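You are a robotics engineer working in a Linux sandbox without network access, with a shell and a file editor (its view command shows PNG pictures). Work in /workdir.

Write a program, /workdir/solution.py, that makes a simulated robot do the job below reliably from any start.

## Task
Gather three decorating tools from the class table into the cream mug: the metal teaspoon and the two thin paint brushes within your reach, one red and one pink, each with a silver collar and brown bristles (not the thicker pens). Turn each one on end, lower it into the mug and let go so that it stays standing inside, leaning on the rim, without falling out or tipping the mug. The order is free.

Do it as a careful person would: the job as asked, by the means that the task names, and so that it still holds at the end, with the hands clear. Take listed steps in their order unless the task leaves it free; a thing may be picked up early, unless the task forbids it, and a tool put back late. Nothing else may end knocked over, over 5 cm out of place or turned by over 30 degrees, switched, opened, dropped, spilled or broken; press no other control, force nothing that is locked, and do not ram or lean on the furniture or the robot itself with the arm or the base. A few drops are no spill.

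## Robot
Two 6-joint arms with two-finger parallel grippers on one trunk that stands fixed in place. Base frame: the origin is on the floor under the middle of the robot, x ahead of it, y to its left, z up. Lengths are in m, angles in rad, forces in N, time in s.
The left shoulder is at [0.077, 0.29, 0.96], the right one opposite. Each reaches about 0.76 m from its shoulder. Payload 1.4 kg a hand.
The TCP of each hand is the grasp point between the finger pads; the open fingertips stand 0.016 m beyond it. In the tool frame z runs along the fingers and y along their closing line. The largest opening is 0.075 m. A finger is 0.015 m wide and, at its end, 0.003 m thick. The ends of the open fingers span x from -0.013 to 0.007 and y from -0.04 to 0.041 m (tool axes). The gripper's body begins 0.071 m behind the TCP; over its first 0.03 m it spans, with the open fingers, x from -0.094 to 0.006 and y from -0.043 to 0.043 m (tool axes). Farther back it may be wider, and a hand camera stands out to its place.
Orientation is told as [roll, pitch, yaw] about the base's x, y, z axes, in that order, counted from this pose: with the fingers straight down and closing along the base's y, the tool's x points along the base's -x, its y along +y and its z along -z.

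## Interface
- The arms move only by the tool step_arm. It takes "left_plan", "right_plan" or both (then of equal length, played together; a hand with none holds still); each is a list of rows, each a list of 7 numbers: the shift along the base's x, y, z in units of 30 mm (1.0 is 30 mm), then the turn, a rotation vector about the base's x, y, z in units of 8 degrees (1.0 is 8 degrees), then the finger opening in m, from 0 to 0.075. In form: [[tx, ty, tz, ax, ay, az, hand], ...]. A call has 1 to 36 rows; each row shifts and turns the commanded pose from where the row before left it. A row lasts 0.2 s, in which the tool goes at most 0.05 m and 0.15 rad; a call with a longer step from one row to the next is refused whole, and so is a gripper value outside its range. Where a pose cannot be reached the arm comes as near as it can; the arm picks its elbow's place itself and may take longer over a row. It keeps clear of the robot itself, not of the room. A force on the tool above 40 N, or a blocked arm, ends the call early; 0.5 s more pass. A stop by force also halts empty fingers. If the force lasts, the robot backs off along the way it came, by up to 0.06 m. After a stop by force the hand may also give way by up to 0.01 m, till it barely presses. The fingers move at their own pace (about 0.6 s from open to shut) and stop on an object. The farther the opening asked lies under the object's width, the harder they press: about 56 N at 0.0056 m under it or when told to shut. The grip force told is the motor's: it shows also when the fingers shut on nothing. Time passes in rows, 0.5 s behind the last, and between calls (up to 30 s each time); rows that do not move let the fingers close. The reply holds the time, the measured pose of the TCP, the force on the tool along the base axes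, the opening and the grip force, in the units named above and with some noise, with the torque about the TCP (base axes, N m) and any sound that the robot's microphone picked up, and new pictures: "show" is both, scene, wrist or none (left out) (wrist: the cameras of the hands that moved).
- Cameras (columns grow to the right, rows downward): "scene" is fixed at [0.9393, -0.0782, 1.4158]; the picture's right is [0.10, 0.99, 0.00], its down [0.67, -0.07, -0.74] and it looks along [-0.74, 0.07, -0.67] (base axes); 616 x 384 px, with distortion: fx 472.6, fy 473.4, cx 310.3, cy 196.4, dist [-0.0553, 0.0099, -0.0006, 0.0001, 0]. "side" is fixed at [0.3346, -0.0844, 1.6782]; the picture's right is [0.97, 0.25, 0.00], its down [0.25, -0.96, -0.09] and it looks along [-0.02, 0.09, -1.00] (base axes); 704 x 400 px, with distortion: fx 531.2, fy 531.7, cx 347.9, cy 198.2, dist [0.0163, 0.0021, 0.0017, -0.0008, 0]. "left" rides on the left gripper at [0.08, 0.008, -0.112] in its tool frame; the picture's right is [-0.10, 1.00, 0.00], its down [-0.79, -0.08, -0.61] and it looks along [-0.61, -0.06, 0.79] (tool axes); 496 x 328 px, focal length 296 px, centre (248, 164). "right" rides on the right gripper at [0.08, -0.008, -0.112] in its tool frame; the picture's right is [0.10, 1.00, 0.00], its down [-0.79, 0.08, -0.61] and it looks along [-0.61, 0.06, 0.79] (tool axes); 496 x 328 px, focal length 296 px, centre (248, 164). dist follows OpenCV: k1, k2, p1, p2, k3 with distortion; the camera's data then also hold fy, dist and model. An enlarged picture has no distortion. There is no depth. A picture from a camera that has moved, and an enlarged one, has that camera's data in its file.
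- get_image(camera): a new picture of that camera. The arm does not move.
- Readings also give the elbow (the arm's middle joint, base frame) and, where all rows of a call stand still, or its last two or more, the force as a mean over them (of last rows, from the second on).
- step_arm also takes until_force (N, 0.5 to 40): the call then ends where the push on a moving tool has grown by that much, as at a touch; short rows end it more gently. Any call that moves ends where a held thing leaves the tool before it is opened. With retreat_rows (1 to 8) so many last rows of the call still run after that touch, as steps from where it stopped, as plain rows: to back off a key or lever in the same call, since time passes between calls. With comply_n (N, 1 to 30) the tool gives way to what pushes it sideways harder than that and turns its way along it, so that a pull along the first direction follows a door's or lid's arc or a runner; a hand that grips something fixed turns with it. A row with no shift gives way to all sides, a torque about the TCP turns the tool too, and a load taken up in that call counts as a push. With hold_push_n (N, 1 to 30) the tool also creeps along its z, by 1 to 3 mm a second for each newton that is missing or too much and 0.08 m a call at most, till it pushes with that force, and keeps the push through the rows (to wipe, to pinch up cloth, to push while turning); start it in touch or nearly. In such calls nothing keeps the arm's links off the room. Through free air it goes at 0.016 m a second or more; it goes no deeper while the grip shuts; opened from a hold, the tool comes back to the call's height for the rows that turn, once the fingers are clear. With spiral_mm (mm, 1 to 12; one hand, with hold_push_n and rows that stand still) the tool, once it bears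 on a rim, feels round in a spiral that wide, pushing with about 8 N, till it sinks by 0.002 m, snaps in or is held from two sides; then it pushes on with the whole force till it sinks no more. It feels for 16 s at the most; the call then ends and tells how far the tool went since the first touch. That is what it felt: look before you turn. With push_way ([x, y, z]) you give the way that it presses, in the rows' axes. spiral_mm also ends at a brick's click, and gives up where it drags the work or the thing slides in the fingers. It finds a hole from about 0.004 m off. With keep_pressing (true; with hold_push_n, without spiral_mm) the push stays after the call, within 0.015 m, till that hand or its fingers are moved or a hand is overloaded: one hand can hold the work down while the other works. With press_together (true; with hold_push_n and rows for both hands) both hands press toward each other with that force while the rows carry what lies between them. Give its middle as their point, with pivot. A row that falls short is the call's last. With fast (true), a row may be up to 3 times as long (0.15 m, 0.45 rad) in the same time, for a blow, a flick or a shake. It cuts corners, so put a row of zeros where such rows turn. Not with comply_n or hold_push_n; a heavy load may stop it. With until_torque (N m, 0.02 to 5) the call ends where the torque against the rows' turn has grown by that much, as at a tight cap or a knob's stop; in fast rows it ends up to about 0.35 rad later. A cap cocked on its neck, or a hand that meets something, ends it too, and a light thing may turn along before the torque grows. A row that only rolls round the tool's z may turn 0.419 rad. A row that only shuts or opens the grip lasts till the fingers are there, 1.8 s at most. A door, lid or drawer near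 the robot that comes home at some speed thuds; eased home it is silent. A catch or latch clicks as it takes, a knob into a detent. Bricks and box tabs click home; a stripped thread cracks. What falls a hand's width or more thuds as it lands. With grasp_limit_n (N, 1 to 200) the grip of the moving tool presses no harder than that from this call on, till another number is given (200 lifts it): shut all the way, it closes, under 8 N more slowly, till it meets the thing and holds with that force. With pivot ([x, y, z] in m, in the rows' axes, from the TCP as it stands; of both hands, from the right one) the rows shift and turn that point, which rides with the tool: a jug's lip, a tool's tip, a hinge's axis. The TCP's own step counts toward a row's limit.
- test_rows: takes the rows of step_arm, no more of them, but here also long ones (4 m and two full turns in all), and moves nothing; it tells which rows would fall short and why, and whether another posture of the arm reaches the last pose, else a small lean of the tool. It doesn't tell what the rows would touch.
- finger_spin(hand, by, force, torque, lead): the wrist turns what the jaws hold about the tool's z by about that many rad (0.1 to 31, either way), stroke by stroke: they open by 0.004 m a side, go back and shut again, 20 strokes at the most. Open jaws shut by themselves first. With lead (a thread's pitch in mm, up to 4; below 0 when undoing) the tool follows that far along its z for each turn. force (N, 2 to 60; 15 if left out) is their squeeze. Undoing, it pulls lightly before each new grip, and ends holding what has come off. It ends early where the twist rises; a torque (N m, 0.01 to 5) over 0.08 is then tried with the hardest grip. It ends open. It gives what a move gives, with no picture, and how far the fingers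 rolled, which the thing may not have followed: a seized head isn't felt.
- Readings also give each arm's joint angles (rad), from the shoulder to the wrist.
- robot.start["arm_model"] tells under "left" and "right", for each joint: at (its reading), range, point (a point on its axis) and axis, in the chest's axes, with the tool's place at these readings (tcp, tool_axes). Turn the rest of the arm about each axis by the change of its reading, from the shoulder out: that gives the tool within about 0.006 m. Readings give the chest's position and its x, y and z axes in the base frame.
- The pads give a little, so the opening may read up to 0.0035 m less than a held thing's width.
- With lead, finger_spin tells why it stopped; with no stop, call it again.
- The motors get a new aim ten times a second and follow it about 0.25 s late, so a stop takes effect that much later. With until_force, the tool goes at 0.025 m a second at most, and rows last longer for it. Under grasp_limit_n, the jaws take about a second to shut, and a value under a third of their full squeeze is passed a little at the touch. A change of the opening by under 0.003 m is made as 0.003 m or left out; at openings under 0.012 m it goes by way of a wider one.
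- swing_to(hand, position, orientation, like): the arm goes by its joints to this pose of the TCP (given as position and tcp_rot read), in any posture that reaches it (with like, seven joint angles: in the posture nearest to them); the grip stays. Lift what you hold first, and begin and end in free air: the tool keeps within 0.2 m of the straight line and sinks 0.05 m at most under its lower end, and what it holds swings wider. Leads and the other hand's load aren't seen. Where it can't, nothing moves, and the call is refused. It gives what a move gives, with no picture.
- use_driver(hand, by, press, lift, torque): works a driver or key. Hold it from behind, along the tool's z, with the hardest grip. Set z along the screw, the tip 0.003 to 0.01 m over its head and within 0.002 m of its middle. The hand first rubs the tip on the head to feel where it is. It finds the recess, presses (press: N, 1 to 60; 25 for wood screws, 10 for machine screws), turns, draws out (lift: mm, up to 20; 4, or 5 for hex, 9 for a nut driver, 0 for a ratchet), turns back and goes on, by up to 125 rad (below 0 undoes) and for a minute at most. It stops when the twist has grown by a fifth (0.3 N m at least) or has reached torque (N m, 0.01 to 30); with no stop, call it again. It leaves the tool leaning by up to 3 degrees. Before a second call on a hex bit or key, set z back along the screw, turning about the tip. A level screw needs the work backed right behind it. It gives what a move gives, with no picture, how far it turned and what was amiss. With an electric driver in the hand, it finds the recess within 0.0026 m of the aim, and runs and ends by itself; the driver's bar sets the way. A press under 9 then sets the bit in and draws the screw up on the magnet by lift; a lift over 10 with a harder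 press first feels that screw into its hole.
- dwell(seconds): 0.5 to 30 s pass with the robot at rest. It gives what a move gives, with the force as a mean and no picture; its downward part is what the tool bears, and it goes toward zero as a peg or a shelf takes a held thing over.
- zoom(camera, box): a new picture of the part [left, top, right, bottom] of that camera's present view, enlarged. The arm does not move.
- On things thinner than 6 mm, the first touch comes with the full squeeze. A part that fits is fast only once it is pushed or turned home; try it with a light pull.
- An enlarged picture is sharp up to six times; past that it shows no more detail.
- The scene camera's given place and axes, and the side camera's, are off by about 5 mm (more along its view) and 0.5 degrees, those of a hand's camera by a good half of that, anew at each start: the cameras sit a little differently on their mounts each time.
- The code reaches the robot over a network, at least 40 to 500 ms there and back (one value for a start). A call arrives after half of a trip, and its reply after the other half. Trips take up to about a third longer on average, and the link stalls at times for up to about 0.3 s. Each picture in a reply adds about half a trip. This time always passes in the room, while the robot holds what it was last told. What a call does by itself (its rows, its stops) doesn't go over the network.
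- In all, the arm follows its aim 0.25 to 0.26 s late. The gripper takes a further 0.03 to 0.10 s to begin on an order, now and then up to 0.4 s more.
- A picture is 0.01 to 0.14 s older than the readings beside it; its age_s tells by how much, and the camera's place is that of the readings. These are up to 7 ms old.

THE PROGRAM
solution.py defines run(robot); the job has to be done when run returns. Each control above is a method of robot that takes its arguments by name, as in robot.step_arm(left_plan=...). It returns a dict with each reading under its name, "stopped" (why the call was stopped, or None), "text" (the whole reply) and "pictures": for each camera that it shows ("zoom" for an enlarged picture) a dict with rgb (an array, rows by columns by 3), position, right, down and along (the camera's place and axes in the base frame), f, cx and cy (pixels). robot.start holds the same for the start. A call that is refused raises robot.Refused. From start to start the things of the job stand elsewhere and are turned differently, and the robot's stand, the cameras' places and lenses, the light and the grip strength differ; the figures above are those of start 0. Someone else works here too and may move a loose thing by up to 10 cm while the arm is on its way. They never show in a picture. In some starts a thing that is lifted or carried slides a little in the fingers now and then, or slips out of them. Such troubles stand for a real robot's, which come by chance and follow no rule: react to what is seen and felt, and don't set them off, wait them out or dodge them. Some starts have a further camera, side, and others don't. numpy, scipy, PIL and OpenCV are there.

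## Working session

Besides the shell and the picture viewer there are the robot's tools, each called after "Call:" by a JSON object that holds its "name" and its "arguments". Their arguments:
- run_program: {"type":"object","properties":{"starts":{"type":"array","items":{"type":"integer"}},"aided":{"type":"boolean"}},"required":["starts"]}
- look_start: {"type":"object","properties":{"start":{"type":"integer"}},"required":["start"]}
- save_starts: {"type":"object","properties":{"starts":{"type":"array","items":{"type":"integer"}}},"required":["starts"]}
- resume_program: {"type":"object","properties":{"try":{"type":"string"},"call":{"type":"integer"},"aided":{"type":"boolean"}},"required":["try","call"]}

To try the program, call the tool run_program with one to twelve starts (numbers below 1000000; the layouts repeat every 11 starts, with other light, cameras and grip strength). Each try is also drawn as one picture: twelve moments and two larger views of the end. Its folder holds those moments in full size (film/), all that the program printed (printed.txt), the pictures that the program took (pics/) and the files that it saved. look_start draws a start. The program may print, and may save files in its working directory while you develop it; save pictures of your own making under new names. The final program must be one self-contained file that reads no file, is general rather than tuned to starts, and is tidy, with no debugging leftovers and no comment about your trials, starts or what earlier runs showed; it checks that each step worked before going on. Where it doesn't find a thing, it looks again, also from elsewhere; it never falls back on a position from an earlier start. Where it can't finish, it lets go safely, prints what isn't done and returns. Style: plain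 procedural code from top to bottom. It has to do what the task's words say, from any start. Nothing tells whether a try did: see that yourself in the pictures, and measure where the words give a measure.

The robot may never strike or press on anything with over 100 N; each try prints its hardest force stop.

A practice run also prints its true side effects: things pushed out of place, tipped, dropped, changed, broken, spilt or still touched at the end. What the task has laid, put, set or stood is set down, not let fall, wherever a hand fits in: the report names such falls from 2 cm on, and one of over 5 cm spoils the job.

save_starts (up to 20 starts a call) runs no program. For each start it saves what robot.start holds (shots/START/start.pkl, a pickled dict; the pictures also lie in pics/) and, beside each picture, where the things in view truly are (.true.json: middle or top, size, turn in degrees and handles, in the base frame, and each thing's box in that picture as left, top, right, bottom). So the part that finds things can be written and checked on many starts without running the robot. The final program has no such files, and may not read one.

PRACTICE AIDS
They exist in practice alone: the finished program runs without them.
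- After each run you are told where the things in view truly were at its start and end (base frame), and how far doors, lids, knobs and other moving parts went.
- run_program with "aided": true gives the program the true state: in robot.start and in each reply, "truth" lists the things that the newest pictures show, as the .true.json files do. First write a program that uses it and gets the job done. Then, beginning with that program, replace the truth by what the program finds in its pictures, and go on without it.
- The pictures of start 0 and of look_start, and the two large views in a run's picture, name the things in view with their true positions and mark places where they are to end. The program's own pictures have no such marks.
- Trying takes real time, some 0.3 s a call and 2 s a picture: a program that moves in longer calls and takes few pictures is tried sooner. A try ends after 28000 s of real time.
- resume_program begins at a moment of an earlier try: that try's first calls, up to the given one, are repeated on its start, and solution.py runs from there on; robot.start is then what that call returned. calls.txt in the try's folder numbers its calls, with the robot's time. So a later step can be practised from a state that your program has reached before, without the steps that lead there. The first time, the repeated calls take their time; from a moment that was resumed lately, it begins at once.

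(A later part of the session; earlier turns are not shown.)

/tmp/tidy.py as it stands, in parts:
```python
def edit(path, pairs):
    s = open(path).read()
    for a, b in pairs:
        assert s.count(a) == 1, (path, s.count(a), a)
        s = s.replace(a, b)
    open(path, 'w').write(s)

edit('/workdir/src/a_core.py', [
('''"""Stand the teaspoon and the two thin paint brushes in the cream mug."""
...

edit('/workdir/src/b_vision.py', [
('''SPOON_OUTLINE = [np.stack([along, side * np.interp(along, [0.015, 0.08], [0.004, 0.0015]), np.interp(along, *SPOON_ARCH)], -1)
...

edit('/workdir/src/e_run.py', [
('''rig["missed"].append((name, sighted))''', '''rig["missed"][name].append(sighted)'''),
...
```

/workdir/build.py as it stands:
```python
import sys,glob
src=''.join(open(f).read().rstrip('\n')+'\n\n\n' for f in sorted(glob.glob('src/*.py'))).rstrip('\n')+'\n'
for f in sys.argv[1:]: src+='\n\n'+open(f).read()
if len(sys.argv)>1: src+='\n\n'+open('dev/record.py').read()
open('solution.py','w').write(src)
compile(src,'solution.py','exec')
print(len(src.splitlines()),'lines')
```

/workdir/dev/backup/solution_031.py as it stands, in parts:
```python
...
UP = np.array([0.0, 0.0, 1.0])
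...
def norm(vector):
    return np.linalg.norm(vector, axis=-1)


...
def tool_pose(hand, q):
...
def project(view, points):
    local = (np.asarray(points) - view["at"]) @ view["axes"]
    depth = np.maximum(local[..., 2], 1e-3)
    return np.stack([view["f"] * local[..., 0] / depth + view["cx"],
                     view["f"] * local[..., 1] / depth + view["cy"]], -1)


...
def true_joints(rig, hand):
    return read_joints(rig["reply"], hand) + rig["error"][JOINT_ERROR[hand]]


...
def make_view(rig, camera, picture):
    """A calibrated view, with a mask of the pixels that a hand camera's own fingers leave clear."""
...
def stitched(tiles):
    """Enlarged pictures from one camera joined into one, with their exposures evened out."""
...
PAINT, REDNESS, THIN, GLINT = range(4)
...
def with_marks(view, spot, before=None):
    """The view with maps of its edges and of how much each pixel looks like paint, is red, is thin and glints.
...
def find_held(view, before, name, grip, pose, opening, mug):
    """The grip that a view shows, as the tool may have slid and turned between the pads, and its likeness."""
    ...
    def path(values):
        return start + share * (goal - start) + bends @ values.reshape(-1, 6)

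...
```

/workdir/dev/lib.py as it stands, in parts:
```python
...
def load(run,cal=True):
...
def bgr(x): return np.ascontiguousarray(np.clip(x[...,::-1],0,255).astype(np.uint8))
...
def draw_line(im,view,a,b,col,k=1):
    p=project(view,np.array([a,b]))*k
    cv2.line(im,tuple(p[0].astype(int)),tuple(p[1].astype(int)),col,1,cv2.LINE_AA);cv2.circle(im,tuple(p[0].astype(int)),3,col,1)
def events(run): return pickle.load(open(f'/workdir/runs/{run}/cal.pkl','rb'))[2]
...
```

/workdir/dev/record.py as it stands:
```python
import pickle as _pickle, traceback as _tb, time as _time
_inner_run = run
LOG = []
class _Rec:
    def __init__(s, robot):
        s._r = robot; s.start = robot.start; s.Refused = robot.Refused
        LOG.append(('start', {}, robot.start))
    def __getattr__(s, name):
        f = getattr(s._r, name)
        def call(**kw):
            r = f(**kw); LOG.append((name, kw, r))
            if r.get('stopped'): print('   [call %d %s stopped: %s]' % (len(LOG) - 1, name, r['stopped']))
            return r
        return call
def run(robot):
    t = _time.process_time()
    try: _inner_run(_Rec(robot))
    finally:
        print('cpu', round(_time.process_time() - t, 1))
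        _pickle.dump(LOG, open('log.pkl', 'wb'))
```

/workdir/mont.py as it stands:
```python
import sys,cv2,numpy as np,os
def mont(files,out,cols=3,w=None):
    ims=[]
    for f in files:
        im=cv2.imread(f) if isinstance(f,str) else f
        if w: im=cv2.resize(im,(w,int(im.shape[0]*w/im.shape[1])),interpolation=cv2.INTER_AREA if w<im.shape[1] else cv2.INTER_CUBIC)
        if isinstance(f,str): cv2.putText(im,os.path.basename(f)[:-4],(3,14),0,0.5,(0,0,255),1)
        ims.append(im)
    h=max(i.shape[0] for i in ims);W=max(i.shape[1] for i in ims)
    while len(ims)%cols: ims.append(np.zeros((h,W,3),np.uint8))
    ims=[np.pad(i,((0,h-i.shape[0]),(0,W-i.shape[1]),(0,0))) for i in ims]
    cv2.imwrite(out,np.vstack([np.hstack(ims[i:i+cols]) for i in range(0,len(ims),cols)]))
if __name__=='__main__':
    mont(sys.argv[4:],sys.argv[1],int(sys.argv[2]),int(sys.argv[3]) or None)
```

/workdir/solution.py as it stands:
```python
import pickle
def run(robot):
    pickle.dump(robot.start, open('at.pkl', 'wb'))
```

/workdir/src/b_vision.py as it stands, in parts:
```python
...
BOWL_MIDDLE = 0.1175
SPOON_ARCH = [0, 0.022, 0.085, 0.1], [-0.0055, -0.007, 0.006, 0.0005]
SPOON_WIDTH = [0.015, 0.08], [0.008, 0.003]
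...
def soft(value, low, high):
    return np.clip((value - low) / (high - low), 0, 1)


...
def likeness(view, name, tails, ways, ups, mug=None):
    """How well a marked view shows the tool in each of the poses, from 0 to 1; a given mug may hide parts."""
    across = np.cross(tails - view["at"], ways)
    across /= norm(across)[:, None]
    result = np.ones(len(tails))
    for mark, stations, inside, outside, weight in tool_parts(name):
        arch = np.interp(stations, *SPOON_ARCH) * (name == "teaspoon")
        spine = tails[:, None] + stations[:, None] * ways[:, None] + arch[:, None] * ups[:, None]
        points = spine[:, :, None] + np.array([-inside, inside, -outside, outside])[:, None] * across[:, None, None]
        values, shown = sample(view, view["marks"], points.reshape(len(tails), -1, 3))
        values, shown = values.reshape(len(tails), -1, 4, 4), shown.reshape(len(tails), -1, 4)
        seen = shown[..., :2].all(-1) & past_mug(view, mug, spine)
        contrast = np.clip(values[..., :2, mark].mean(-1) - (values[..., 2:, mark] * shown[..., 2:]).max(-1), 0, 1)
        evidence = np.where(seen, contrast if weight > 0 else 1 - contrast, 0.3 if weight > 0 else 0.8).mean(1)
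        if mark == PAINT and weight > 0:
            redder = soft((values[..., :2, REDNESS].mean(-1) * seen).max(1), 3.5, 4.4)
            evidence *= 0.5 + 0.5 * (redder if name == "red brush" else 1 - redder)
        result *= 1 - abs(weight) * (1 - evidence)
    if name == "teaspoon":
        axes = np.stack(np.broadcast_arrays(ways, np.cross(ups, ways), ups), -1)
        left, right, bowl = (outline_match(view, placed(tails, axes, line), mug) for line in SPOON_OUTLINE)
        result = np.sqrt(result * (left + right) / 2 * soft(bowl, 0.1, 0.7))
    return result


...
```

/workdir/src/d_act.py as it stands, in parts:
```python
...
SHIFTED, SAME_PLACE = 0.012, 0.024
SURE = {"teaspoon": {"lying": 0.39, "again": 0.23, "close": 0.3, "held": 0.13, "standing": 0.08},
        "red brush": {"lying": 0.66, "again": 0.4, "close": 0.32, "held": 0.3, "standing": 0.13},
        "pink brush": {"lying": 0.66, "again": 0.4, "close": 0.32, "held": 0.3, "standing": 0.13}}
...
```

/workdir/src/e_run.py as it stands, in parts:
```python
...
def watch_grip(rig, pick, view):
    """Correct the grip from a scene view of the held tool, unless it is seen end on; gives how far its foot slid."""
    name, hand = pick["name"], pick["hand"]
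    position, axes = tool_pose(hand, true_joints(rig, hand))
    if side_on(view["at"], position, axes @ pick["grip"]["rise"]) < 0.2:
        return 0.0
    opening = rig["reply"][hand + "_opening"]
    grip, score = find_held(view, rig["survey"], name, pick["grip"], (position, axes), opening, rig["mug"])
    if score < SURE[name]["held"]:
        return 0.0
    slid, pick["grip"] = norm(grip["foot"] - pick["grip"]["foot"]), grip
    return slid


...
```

Call:
{"name": "resume_program", "arguments": {"try": "032_start330087", "call": 49, "aided": true}}

```text
start 330087: the program ran to its end; ended at 109 s after 0 calls; force stops 0; side effects: teaspoon is still touched; picture: runs/034_start330087/film.png
truly, at the start (base frame, m): paint brush middle [0.412, 0.157, 0.733], turned 178.0 degrees; desk mug top [0.376, -0.188, 0.739], turned 118.0 degrees; paint brush middle [0.424, -0.008, 0.733], turned 32.0 degrees; teaspoon middle [0.485, -0.291, 0.739], turned 84.0 degrees; mug middle [0.368, -0.172, 0.779], turned 118.0 degrees; work mat middle [0.433, -0.226, 0.731], turned 0.0 degrees; wooden rolling pin middle [0.56, -0.229, 0.743], turned 80.0 degrees; yellow fondant bag middle [0.647, -0.269, 0.74], turned 2.0 degrees; fluted pastry cutter middle [0.597, 0.144, 0.748], turned 0.0 degrees; dusting pouch middle [0.587, 0.213, 0.78], turned 80.0 degrees; dusting pouch middle [0.644, -0.128, 0.774], turned 40.0 degrees; large round pastry cutter middle [0.62, 0.057, 0.745], turned 0.0 degrees; white paper sheet middle [0.429, 0.328, 0.73], its own corners [[0.337, 0.198, 0.73], [0.527, 0.203, 0.73], [0.521, 0.458, 0.73], [0.331, 0.453, 0.73]], 100% lying open; cornflour pot middle [0.587, 0.213, 0.749], turned 0.0 degrees; cornflour pot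 middle [0.644, -0.128, 0.749], turned 0.0 degrees; glass ramekin middle [0.708, 0.021, 0.749], turned 0.0 degrees
truly, at the end (base frame, m): paint brush middle [0.412, 0.157, 0.733], turned 178.0 degrees; desk mug top [0.374, -0.186, 0.739], turned 117.0 degrees; paint brush middle [0.424, -0.008, 0.733], turned 32.0 degrees; teaspoon middle [0.382, -0.201, 0.933], turned 114.0 degrees; mug middle [0.366, -0.17, 0.779], turned 117.0 degrees; work mat middle [0.43, -0.225, 0.731], turned -1.0 degrees; wooden rolling pin middle [0.56, -0.229, 0.743], turned 80.0 degrees; dusting pouch middle [0.644, -0.128, 0.774], turned 40.0 degrees; yellow fondant bag middle [0.647, -0.269, 0.74], turned 2.0 degrees; cornflour pot middle [0.644, -0.128, 0.749], turned 0.0 degrees; large round pastry cutter middle [0.62, 0.057, 0.745], turned 0.0 degrees; wooden rolling pin middle [0.435, 0.534, 0.743], turned 4.0 degrees
truly, parts that move: cupcake box lid turns from 0 (shut) to 125 (open) degrees: -0 at the start, -0 to -0 on the way, -0 at the end; plain cupcake box lid turns from 0 (shut) to 125 (open) degrees: 143.2 at the start, 143.2 to 143.2 on the way, 143.2 at the end
```

Call:
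{"name": "resume_program", "arguments": {"try": "032_start330087", "call": 53, "aided": true}}

```text
start 330087: the program ran to its end; ended at 115 s after 0 calls; force stops 0; side effects: teaspoon is still touched; picture: runs/035_start330087/film.png
truly, at the start (base frame, m): paint brush middle [0.412, 0.157, 0.733], turned 178.0 degrees; desk mug top [0.376, -0.188, 0.739], turned 118.0 degrees; paint brush middle [0.424, -0.008, 0.733], turned 32.0 degrees; teaspoon middle [0.485, -0.291, 0.739], turned 84.0 degrees; mug middle [0.368, -0.172, 0.779], turned 118.0 degrees; work mat middle [0.433, -0.226, 0.731], turned 0.0 degrees; wooden rolling pin middle [0.56, -0.229, 0.743], turned 80.0 degrees; yellow fondant bag middle [0.647, -0.269, 0.74], turned 2.0 degrees; fluted pastry cutter middle [0.597, 0.144, 0.748], turned 0.0 degrees; dusting pouch middle [0.587, 0.213, 0.78], turned 80.0 degrees; dusting pouch middle [0.644, -0.128, 0.774], turned 40.0 degrees; large round pastry cutter middle [0.62, 0.057, 0.745], turned 0.0 degrees; white paper sheet middle [0.429, 0.328, 0.73], its own corners [[0.337, 0.198, 0.73], [0.527, 0.203, 0.73], [0.521, 0.458, 0.73], [0.331, 0.453, 0.73]], 100% lying open; cornflour pot middle [0.587, 0.213, 0.749], turned 0.0 degrees; cornflour pot middle [0.644, -0.128, 0.749], turned 0.0 degrees; glass ramekin middle [0.708, 0.021, 0.749], turned 0.0 degrees
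truly, at the end (base frame, m): paint brush middle [0.412, 0.157, 0.733], turned 178.0 degrees; desk mug top [0.374, -0.186, 0.739], turned 117.0 degrees; paint brush middle [0.424, -0.008, 0.733], turned 32.0 degrees; teaspoon middle [0.387, -0.199, 0.91], turned 117.0 degrees; mug middle [0.366, -0.17, 0.779], turned 117.0 degrees; work mat middle [0.43, -0.225, 0.731], turned -1.0 degrees; wooden rolling pin middle [0.56, -0.229, 0.743], turned 80.0 degrees; dusting pouch middle [0.644, -0.128, 0.774], turned 40.0 degrees; yellow fondant bag middle [0.647, -0.269, 0.74], turned 2.0 degrees; cornflour pot middle [0.644, -0.128, 0.749], turned 0.0 degrees; large round pastry cutter middle [0.62, 0.057, 0.745], turned 0.0 degrees; wooden rolling pin middle [0.435, 0.534, 0.743], turned 4.0 degrees; mobile phone middle [0.399, 0.752, 0.734], turned -1.0 degrees; glass ramekin middle [0.708, 0.021, 0.749], turned 0.0 degrees
```

```bash
cd /workdir && cp dev/backup/solution_031.py solution.py && cat > t75.py <<'E'
# replay of the in-hand fit of 032_start330087
exec(open('dev/lib.py').read())
import json
rig,views,log=load('033_start330087');E=events('033_start330087');e=[x for x in E if x['tag']=='entry'][0];rig['error']=e['error'];rig['mug']=e['mug'];grip=e['grip']
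def pic(n):
    f='runs/032_start330087/pics/%03d_zoom'%n;j=json.load(open(f+'.json'));j={k:np.array(v) if isinstance(v,list) else v for k,v in j.items()};j['rgb']=cv2.imread(f+'.png')[...,::-1].copy();return j
survey=make_view(rig,'scene',stitched([pic(n) for n in (38,39,41,42,43,44) if os.path.exists('runs/032_start330087/pics/%03d_zoom.png'%n)]))
CASES=[]
for run,ns in (('034',(66,67)),('035',(71,72))):
    rig['reply']=pickle.load(open(f'runs/{run}_start330087/at.pkl','rb'));v=make_view(rig,'scene',stitched([pic(n) for n in ns]));pose=tool_pose('right',true_joints(rig,'right'))
    CASES.append((v,survey,pose,rig['reply']['right_opening']))
if __name__=='__main__':
  out=[]
  for v,survey,pose,o in CASES:
    g,s=find_held(v,survey,'teaspoon',grip,pose,o,rig['mug']);print('score %.2f slid %.0f o%.1f'%(s,1000*norm(g['foot']-grip['foot']),1000*o),'edge-on',(pose[1]@grip['up'])@(v['at']-pose[0])/norm(v['at']-pose[0]))
    k=2.5;c=project(v,pose[0]-0.05*UP).astype(int);m=with_marks(v,pose[0],survey)['marks']
    for base in (bgr(v['rgb']),bgr(np.dstack([m[...,THIN],m[...,GLINT],0*m[...,0]])*255)):
        im=cv2.resize(base,None,fx=k,fy=k,interpolation=cv2.INTER_CUBIC)
        for gg,col in ((grip,(255,0,0)),(g,(0,255,255))):
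            f=pose[0]+pose[1]@gg['foot'];draw_line(im,v,f,f+0.14*pose[1]@gg['rise'],col,k)
        out.append(im[max(int(k*(c[1]-100)),0):int(k*(c[1]+90)),int(k*(c[0]-70)):int(k*(c[0]+70))])
    grip=g if s>0.13 else grip
  h=min(o.shape[0] for o in out);cv2.imwrite('v/m.png',np.hstack([o[:h] for o in out]))
E
python3 t75.py
```

```text
score 0.12 slid 5 o6.9 edge-on 0.014468837796716212
score 0.20 slid 43 o6.9 edge-on 0.029218908669114533
```

View /workdir/v/m.png

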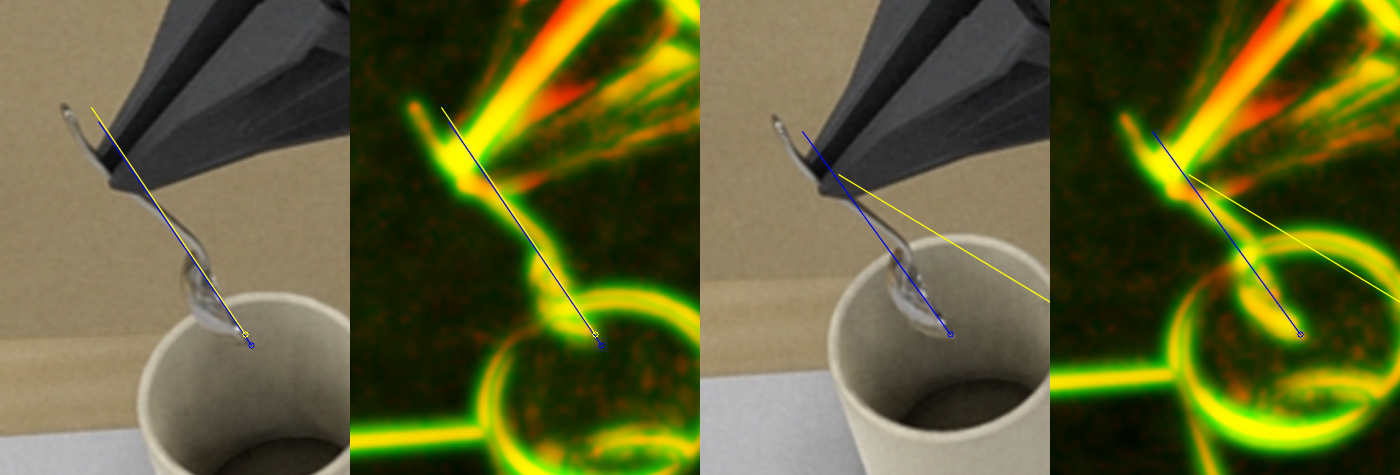

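```bash
cd /workdir && cat > t76.py <<'E'
# bench of in-hand fits: cached cases, refit with the present src
exec(open('dev/lib.py').read())
def cases(run):
    rig,views,log=load(run);E=events(run);out=[];survey=None
    for e in E:
        if e['tag'] not in('scene','entry'): continue
        i=e['call'];j=i
        while log[j][0]=='zoom': j-=1
        rig['error']=e['error']
        if e['tag']=='scene': survey=(j,i);continue
        if e['name']!='teaspoon': continue
        mk=lambda a,b:make_view(rig,'scene',stitched([log[k][2]['pictures']['zoom'] for k in range(a+1,b+1)]))
        v,s=mk(j,i),mk(*survey);rig['reply']=log[j][2];pose=tool_pose(e['hand'],true_joints(rig,e['hand']))
        sc=v['f']/s['f'];sh=[v[k]-sc*s[k]+(sc-1)/2 for k in('cx','cy')]
        s=dict(v,rgb=cv2.warpAffine(s['rgb'],np.c_[sc*np.eye(2),sh],v['rgb'].shape[1::-1]),clear=cv2.warpAffine(s['clear'],np.c_[sc*np.eye(2),sh],v['rgb'].shape[1::-1]))
        for x in(v,s): x['rgb']=x['rgb'].clip(0,255).astype(np.uint8)
        out.append(dict(run=run,call=i,v=v,s=s,pose=pose,o=rig['reply'][e['hand']+'_opening'],grip=e['grip'],mug=e['mug'],found=e['found']))
    return out
def fit(c):
    f=lambda x:dict(x,rgb=x['rgb'].astype(np.float32))
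    g,s=find_held(f(c['v']),f(c['s']),'teaspoon',c['grip'],c['pose'],c['o'],c['mug']);p,R=c['pose']
    return s,1000*norm(g['foot']-c['grip']['foot']),abs((R@c['grip']['up'])@(c['v']['at']-p))/norm(c['v']['at']-p),c['grip']['by_head'],g
if __name__=='__main__':
  from multiprocessing import Pool
  if not os.path.exists('dev/held.pkl'):
    C=sum(Pool(2).map(cases,sorted(os.path.basename(p) for a in('020','021','022','023','026','027','030','033') for p in glob.glob('runs/%s*'%a) if os.path.exists(p+'/cal.pkl'))),[])
    import t75
    for v,s,pose,o in t75.CASES:
        sc=v['f']/s['f'];sh=[v[k]-sc*s[k]+(sc-1)/2 for k in('cx','cy')]
        C.append(dict(run='032_start330087',call=0,v=v,s=dict(v,rgb=cv2.warpAffine(s['rgb'],np.c_[sc*np.eye(2),sh],v['rgb'].shape[1::-1])),pose=pose,o=o,grip=t75.grip,mug=t75.rig['mug']))
    pickle.dump(C,open('dev/held.pkl','wb'))
  C=pickle.load(open('dev/held.pkl','rb'));R=Pool(2).map(fit,C);pickle.dump(R,open('/tmp/held_%s.pkl'%(sys.argv[1:] or ['x'])[0],'wb'))
  a=np.array([r[:4] for r in R],float)
  for bh in(0,1):
    for lo,hi in((0,.15),(.15,.35),(.35,.6),(.6,1)):
        m=(a[:,3]==bh)&(a[:,2]>=lo)&(a[:,2]<hi)
        if m.any(): print('bowl-grip' if bh else 'handle',lo,hi,m.sum(),'score',np.percentile(a[m,0],[0,10,50,90]).round(2),'slid',np.percentile(a[m,1],[50,90,100]).round())
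  print(' | '.join('%d %s_%s %.2f d%.0f f%.2f %d'%(i,c['run'][:3],c['run'][9:],*r[:4]) for i,(c,r) in enumerate(zip(C,R)) if r[1]>14 or r[0]<0.15))
E
time python3 t76.py old
```

```text
handle 0 0.15 12 score [0.09 0.11 0.16 0.23] slid [ 9. 21. 43.]
handle 0.15 0.35 22 score [0.11 0.13 0.16 0.27] slid [ 6. 12. 23.]
handle 0.35 0.6 30 score [0.09 0.17 0.3  0.49] slid [ 5.  8. 19.]
handle 0.6 1 8 score [0.28 0.3  0.53 0.61] slid [ 4. 12. 15.]
bowl-grip 0 0.15 20 score [0.14 0.17 0.26 0.34] slid [ 7. 36. 47.]
bowl-grip 0.15 0.35 16 score [0.07 0.08 0.19 0.28] slid [ 5. 36. 97.]
bowl-grip 0.35 0.6 9 score [0.14 0.18 0.36 0.42] slid [ 4.  9. 13.]
bowl-grip 0.6 1 18 score [0.11 0.25 0.38 0.43] slid [ 5.  9. 10.]
15 021_107 0.11 d4 f0.38 0 | 16 021_107 0.09 d19 f0.37 0 | 17 021_52 0.28 d15 f0.69 0 | 43 022_61 0.14 d36 f0.14 1 | 44 022_61 0.17 d41 f0.13 1 | 45 022_61 0.26 d47 f0.04 1 | 46 022_61 0.15 d34 f0.03 1 | 47 022_61 0.18 d35 f0.15 1 | 48 022_61 0.18 d33 f0.03 1 | 62 023_120 0.13 d8 f0.33 0 | 67 023_61 0.10 d28 f0.29 1 | 68 023_61 0.07 d6 f0.28 1 | 74 026_207 0.14 d2 f0.47 1 | 85 027_68 0.15 d23 f0.19 0 | 86 027_68 0.11 d12 f0.29 0 | 90 027_70 0.11 d6 f0.69 1 | 96 027_73 0.13 d19 f0.19 0 | 107 030_53 0.23 d17 f0.03 0 | 109 030_61 0.13 d97 f0.25 1 | 110 030_61 0.07 d37 f0.25 1 | 111 030_64 0.13 d10 f0.06 0 | 112 030_64 0.11 d21 f0.00 0 | 118 030_68 0.13 d1 f0.23 0 | 122 030_70 0.09 d9 f0.07 0 | 126 030_73 0.15 d7 f0.23 0 | 133 032_330087 0.12 d8 f0.01 0 | 134 032_330087 0.20 d43 f0.03 0
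real	3m9.793s
user	5m54.110s
sys	0m10.474s
```

```bash
cd /workdir && cat > t77.py <<'E'
# overlays for cases of the held bench: t77.py TAG i j k ...
exec(open('dev/lib.py').read())
C=pickle.load(open('dev/held.pkl','rb'));R=pickle.load(open('/tmp/held_%s.pkl'%sys.argv[1],'rb'));out=[]
for i in map(int,sys.argv[2:]):
    c=C[i];v=c['v'];p,A=c['pose'];mid=p+A@(c['grip']['foot']+0.07*c['grip']['rise']);k=260/(0.17*v['f']/norm(mid-v['at']));o=project(v,mid)
    w=dict(v,f=v['f']*k,cx=(v['cx']-o[0])*k+130,cy=(v['cy']-o[1])*k+130)
    im=cv2.warpAffine(bgr(v['rgb']),np.array([[k,0,130-o[0]*k],[0,k,130-o[1]*k]]),(260,260),flags=cv2.INTER_CUBIC)
    for g,col in((c['grip'],(255,0,0)),(R[i][4],(0,255,255))):
        for t in(0,0.14): cv2.circle(im,tuple(project(w,p+A@(g['foot']+t*g['rise'])).astype(int)),4,col,1,cv2.LINE_AA)
    cv2.putText(im,'%d %.2f d%.0f'%(i,*R[i][:2]),(3,16),0,0.55,(0,0,255),2);out.append(im)
mont(out,'v/m.png',5)
E
python3 t77.py old 16 43 44 45 46 67 85 96 107 109 110 112 17 122 62
```

```text
(no output)
```

View /workdir/v/m.png

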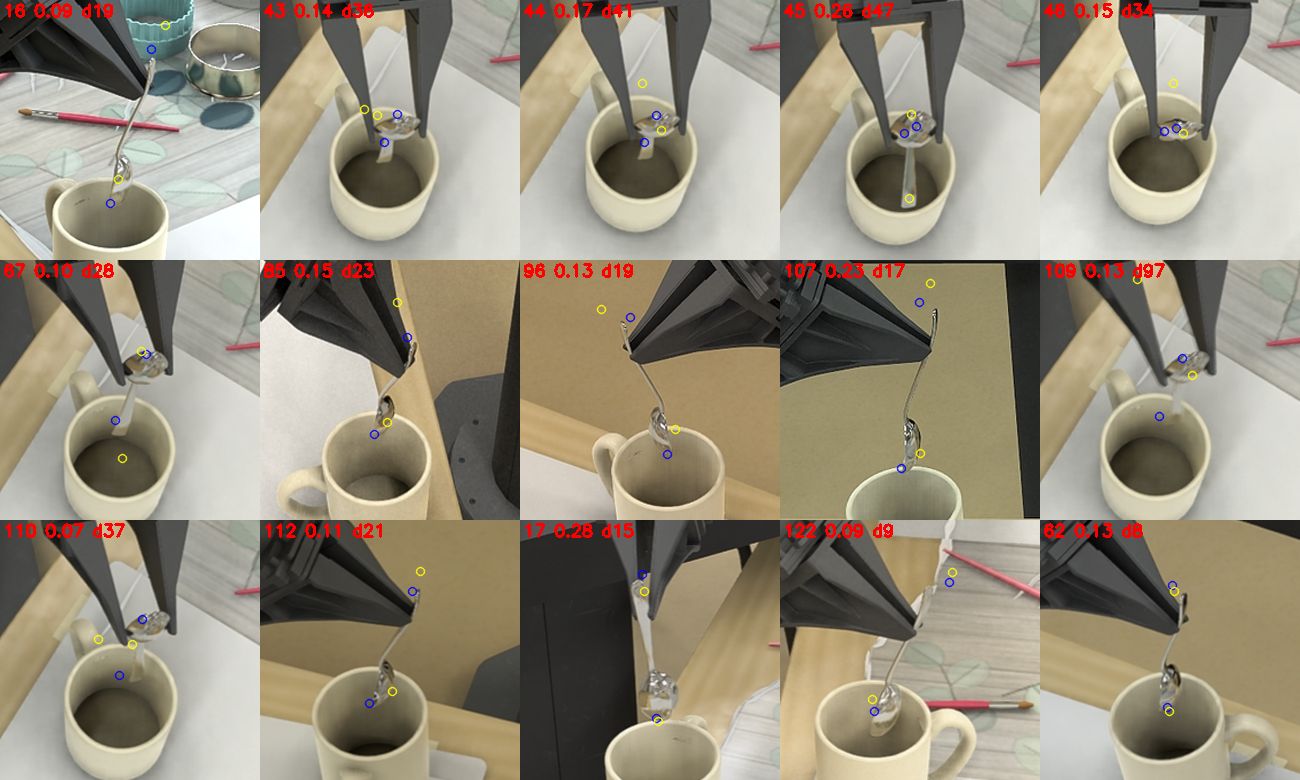

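```bash
cd /workdir && python3 - <<'E'
exec(open('/tmp/tidy.py').read().split("edit('/workdir")[0])
edit('/workdir/src/b_vision.py',[
('SPOON_ARCH = [0, 0.022, 0.085, 0.1], [-0.0055, -0.007, 0.006, 0.0005]','SPOON_ARCH = [0, 0.022, 0.085, 0.1, 0.11], [-0.0055, -0.007, 0.006, 0.0005, -0.003]'),
('''    result = np.ones(len(tails))
''','''    # The flat spoon looks narrow when it is seen edge on.
    breadth = 0.3 + 0.7 * np.abs(np.sum(np.cross(ups, ways) * across, 1)) if name == "teaspoon" else np.ones(len(tails))
    result = np.ones(len(tails))
'''),
('''        points = spine[:, :, None] + np.array([-inside, inside, -outside, outside])[:, None] * across[:, None, None]
''','''        offsets = np.outer(breadth, [-inside, inside, 0, 0]) + [0, 0, -outside, outside]
        points = spine[:, :, None] + (offsets[..., None] * across[:, None])[:, None]
''')])
E
time python3 t76.py new; head -30 t45.py | cut -c1-200
```

```text
handle 0 0.15 12 score [0.14 0.18 0.22 0.27] slid [14. 40. 45.]
handle 0.15 0.35 22 score [0.1  0.14 0.2  0.3 ] slid [ 6. 14. 19.]
handle 0.35 0.6 30 score [0.1  0.19 0.3  0.5 ] slid [ 5. 13. 19.]
handle 0.6 1 8 score [0.27 0.3  0.52 0.59] slid [ 4. 16. 18.]
bowl-grip 0 0.15 20 score [0.16 0.17 0.31 0.4 ] slid [ 6. 36. 46.]
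bowl-grip 0.15 0.35 16 score [0.06 0.09 0.21 0.28] slid [ 4. 36. 97.]
bowl-grip 0.35 0.6 9 score [0.14 0.18 0.38 0.45] slid [ 6. 10. 13.]
bowl-grip 0.6 1 18 score [0.12 0.26 0.37 0.42] slid [ 5.  9. 10.]
15 021_107 0.14 d6 f0.38 0 | 16 021_107 0.10 d19 f0.37 0 | 17 021_52 0.27 d15 f0.69 0 | 18 021_52 0.31 d18 f0.64 0 | 28 021_57 0.21 d14 f0.38 0 | 43 022_61 0.16 d35 f0.14 1 | 44 022_61 0.17 d41 f0.13 1 | 45 022_61 0.28 d46 f0.04 1 | 46 022_61 0.16 d34 f0.03 1 | 47 022_61 0.20 d35 f0.15 1 | 48 022_61 0.19 d33 f0.03 1 | 49 022_61 0.32 d15 f0.15 0 | 53 022_63 0.26 d14 f0.43 0 | 62 023_120 0.14 d8 f0.33 0 | 67 023_61 0.10 d28 f0.29 1 | 68 023_61 0.07 d6 f0.28 1 | 74 026_207 0.14 d9 f0.47 1 | 85 027_68 0.17 d18 f0.19 0 | 86 027_68 0.10 d14 f0.29 0 | 90 027_70 0.12 d7 f0.69 1 | 96 027_73 0.14 d1 f0.19 0 | 99 027_75 0.21 d14 f0.34 1 | 107 030_53 0.24 d14 f0.03 0 | 108 030_53 0.27 d16 f0.07 0 | 109 030_61 0.13 d97 f0.25 1 | 110 030_61 0.06 d36 f0.25 1 | 112 030_64 0.14 d40 f0.00 0 | 117 030_68 0.14 d2 f0.25 0 | 121 030_70 0.21 d19 f0.20 0 | 122 030_70 0.22 d37 f0.07 0 | 133 032_330087 0.18 d15 f0.01 0 | 134 032_330087 0.17 d45 f0.03 0
# refit the crop bench with the present detector
exec(open('dev/lib.py').read())
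R=pickle.load(open('dev/spoons.pkl','rb'))
_g=grey_of
def grey_of(view,cast,spread): return view['grey'] if 'grey' in view else _g(view,cast,spread)
def job(i):
    x=R[i];v=dict(x['view'],rgb=x['view']['rgb'].astype(np.float32));return refind_lying(v,'teaspoon',x['pose']['tail'],x['pose']['way'])[1]
from multiprocessing import Pool
cv2.setNumThreads(1)
S=Pool(2).map(job,range(len(R)),8)
for tag in('scene','hover','near','search'):
    print(tag,'true',np.sort([s for x,s in zip(R,S) if x['tag']==tag and x['ok']])[:8].round(2),'false',[(round(float(s),2),x['run'][9:],x['call']) for s,x in sorted([(s,x) for x,s in zip(R,S) if x['t
real	1m43.900s
user	3m19.507s
sys	0m2.797s
```

```bash
cd /workdir && cp dev/backup/src_031/b_vision.py src/b_vision.py && python3 - <<'E'
exec(open('/tmp/tidy.py').read().split("edit('/workdir")[0])
edit('/workdir/src/e_run.py',[
('''    """Correct the grip from a scene view of the held tool, unless it is seen end on; gives how far its foot slid."""
''','''    """Correct the grip from a scene view of the held tool, unless it is seen end on; gives how far its foot slid.

    The farther it seems to have slid, the more clearly the view has to show it.
    """
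'''),
('''    if score < SURE[name]["held"]:
        return 0.0
    slid, pick["grip"] = norm(grip["foot"] - pick["grip"]["foot"]), grip
    return slid
''','''    slid = norm(grip["foot"] - pick["grip"]["foot"])
    if score < SURE[name]["held"] + 0.13 * soft(slid, SHIFTED / 2, 2 * SHIFTED):
        return 0.0
    pick["grip"] = grip
    return slid
''')])
E
python3 - <<'E'
exec(open('/workdir/dev/lib.py').read())
R=pickle.load(open('/tmp/held_old.pkl','rb'))
ok=lambda s,d,t:s>=t+0.13*soft(d/1000,.006,.024)
print('spoon: accepted before',sum(r[0]>=.13 for r in R),'now',sum(ok(r[0],r[1],.13) for r in R),'of',len(R))
print('newly rejected',[(i,round(float(r[0]),2),round(r[1])) for i,r in enumerate(R) if r[0]>=.13 and not ok(r[0],r[1],.13)])
print('accepted >14mm',[(i,round(float(r[0]),2),round(r[1])) for i,r in enumerate(R) if r[1]>14 and ok(r[0],r[1],.13)])
B=[]
for p in glob.glob('runs/0[23]*/cal.pkl'):
    for e in events(p.split('/')[1]):
        if e['tag']=='entry' and e['name']!='teaspoon': B.append((e['found'][1],1000*norm(e['found'][0]['foot']-e['grip']['foot'])))
B=np.array(B);print('brush',len(B),'min score',np.sort(B[:,0])[:6],'max slid',B[np.argsort(-B[:,1])[:6]].round(2).tolist(),'newly rejected',[b.round(2).tolist() for b in B if b[0]>=.3 and not ok(b[0],b[1],.3)])
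E
```

```text
spoon: accepted before 122 now 110 of 135
newly rejected [(43, 0.14, 36), (44, 0.17, 41), (45, 0.26, 47), (46, 0.15, 34), (47, 0.18, 35), (48, 0.18, 33), (62, 0.13, 8), (85, 0.15, 23), (111, 0.13, 10), (121, 0.16, 12), (132, 0.16, 12), (134, 0.2, 43)]
accepted >14mm [(17, 0.28, 15), (107, 0.23, 17)]
brush 257 min score [0.082 0.082 0.466 0.493 0.514 0.528] max slid [[0.75, 24.33], [0.66, 18.54], [0.66, 17.53], [0.66, 16.9], [0.72, 13.99], [0.73, 13.93]] newly rejected []
```

```bash
cd /workdir && python3 build.py && awk 'length>120' solution.py | wc -l && diff dev/backup/solution_031.py solution.py; cp solution.py dev/backup/solution_036.py; cp -r src dev/backup/src_036
```

```text
1533 lines
0
1385c1385,1388
<     """Correct the grip from a scene view of the held tool, unless it is seen end on; gives how far its foot slid."""
---
>     """Correct the grip from a scene view of the held tool, unless it is seen end on; gives how far its foot slid.
> 
>     The farther it seems to have slid, the more clearly the view has to show it.
>     """
1392c1395,1396
<     if score < SURE[name]["held"]:
---
>     slid = norm(grip["foot"] - pick["grip"]["foot"])
>     if score < SURE[name]["held"] + 0.13 * soft(slid, SHIFTED / 2, 2 * SHIFTED):
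1394c1398
<     slid, pick["grip"] = norm(grip["foot"] - pick["grip"]["foot"]), grip
---
>     pick["grip"] = grip
```

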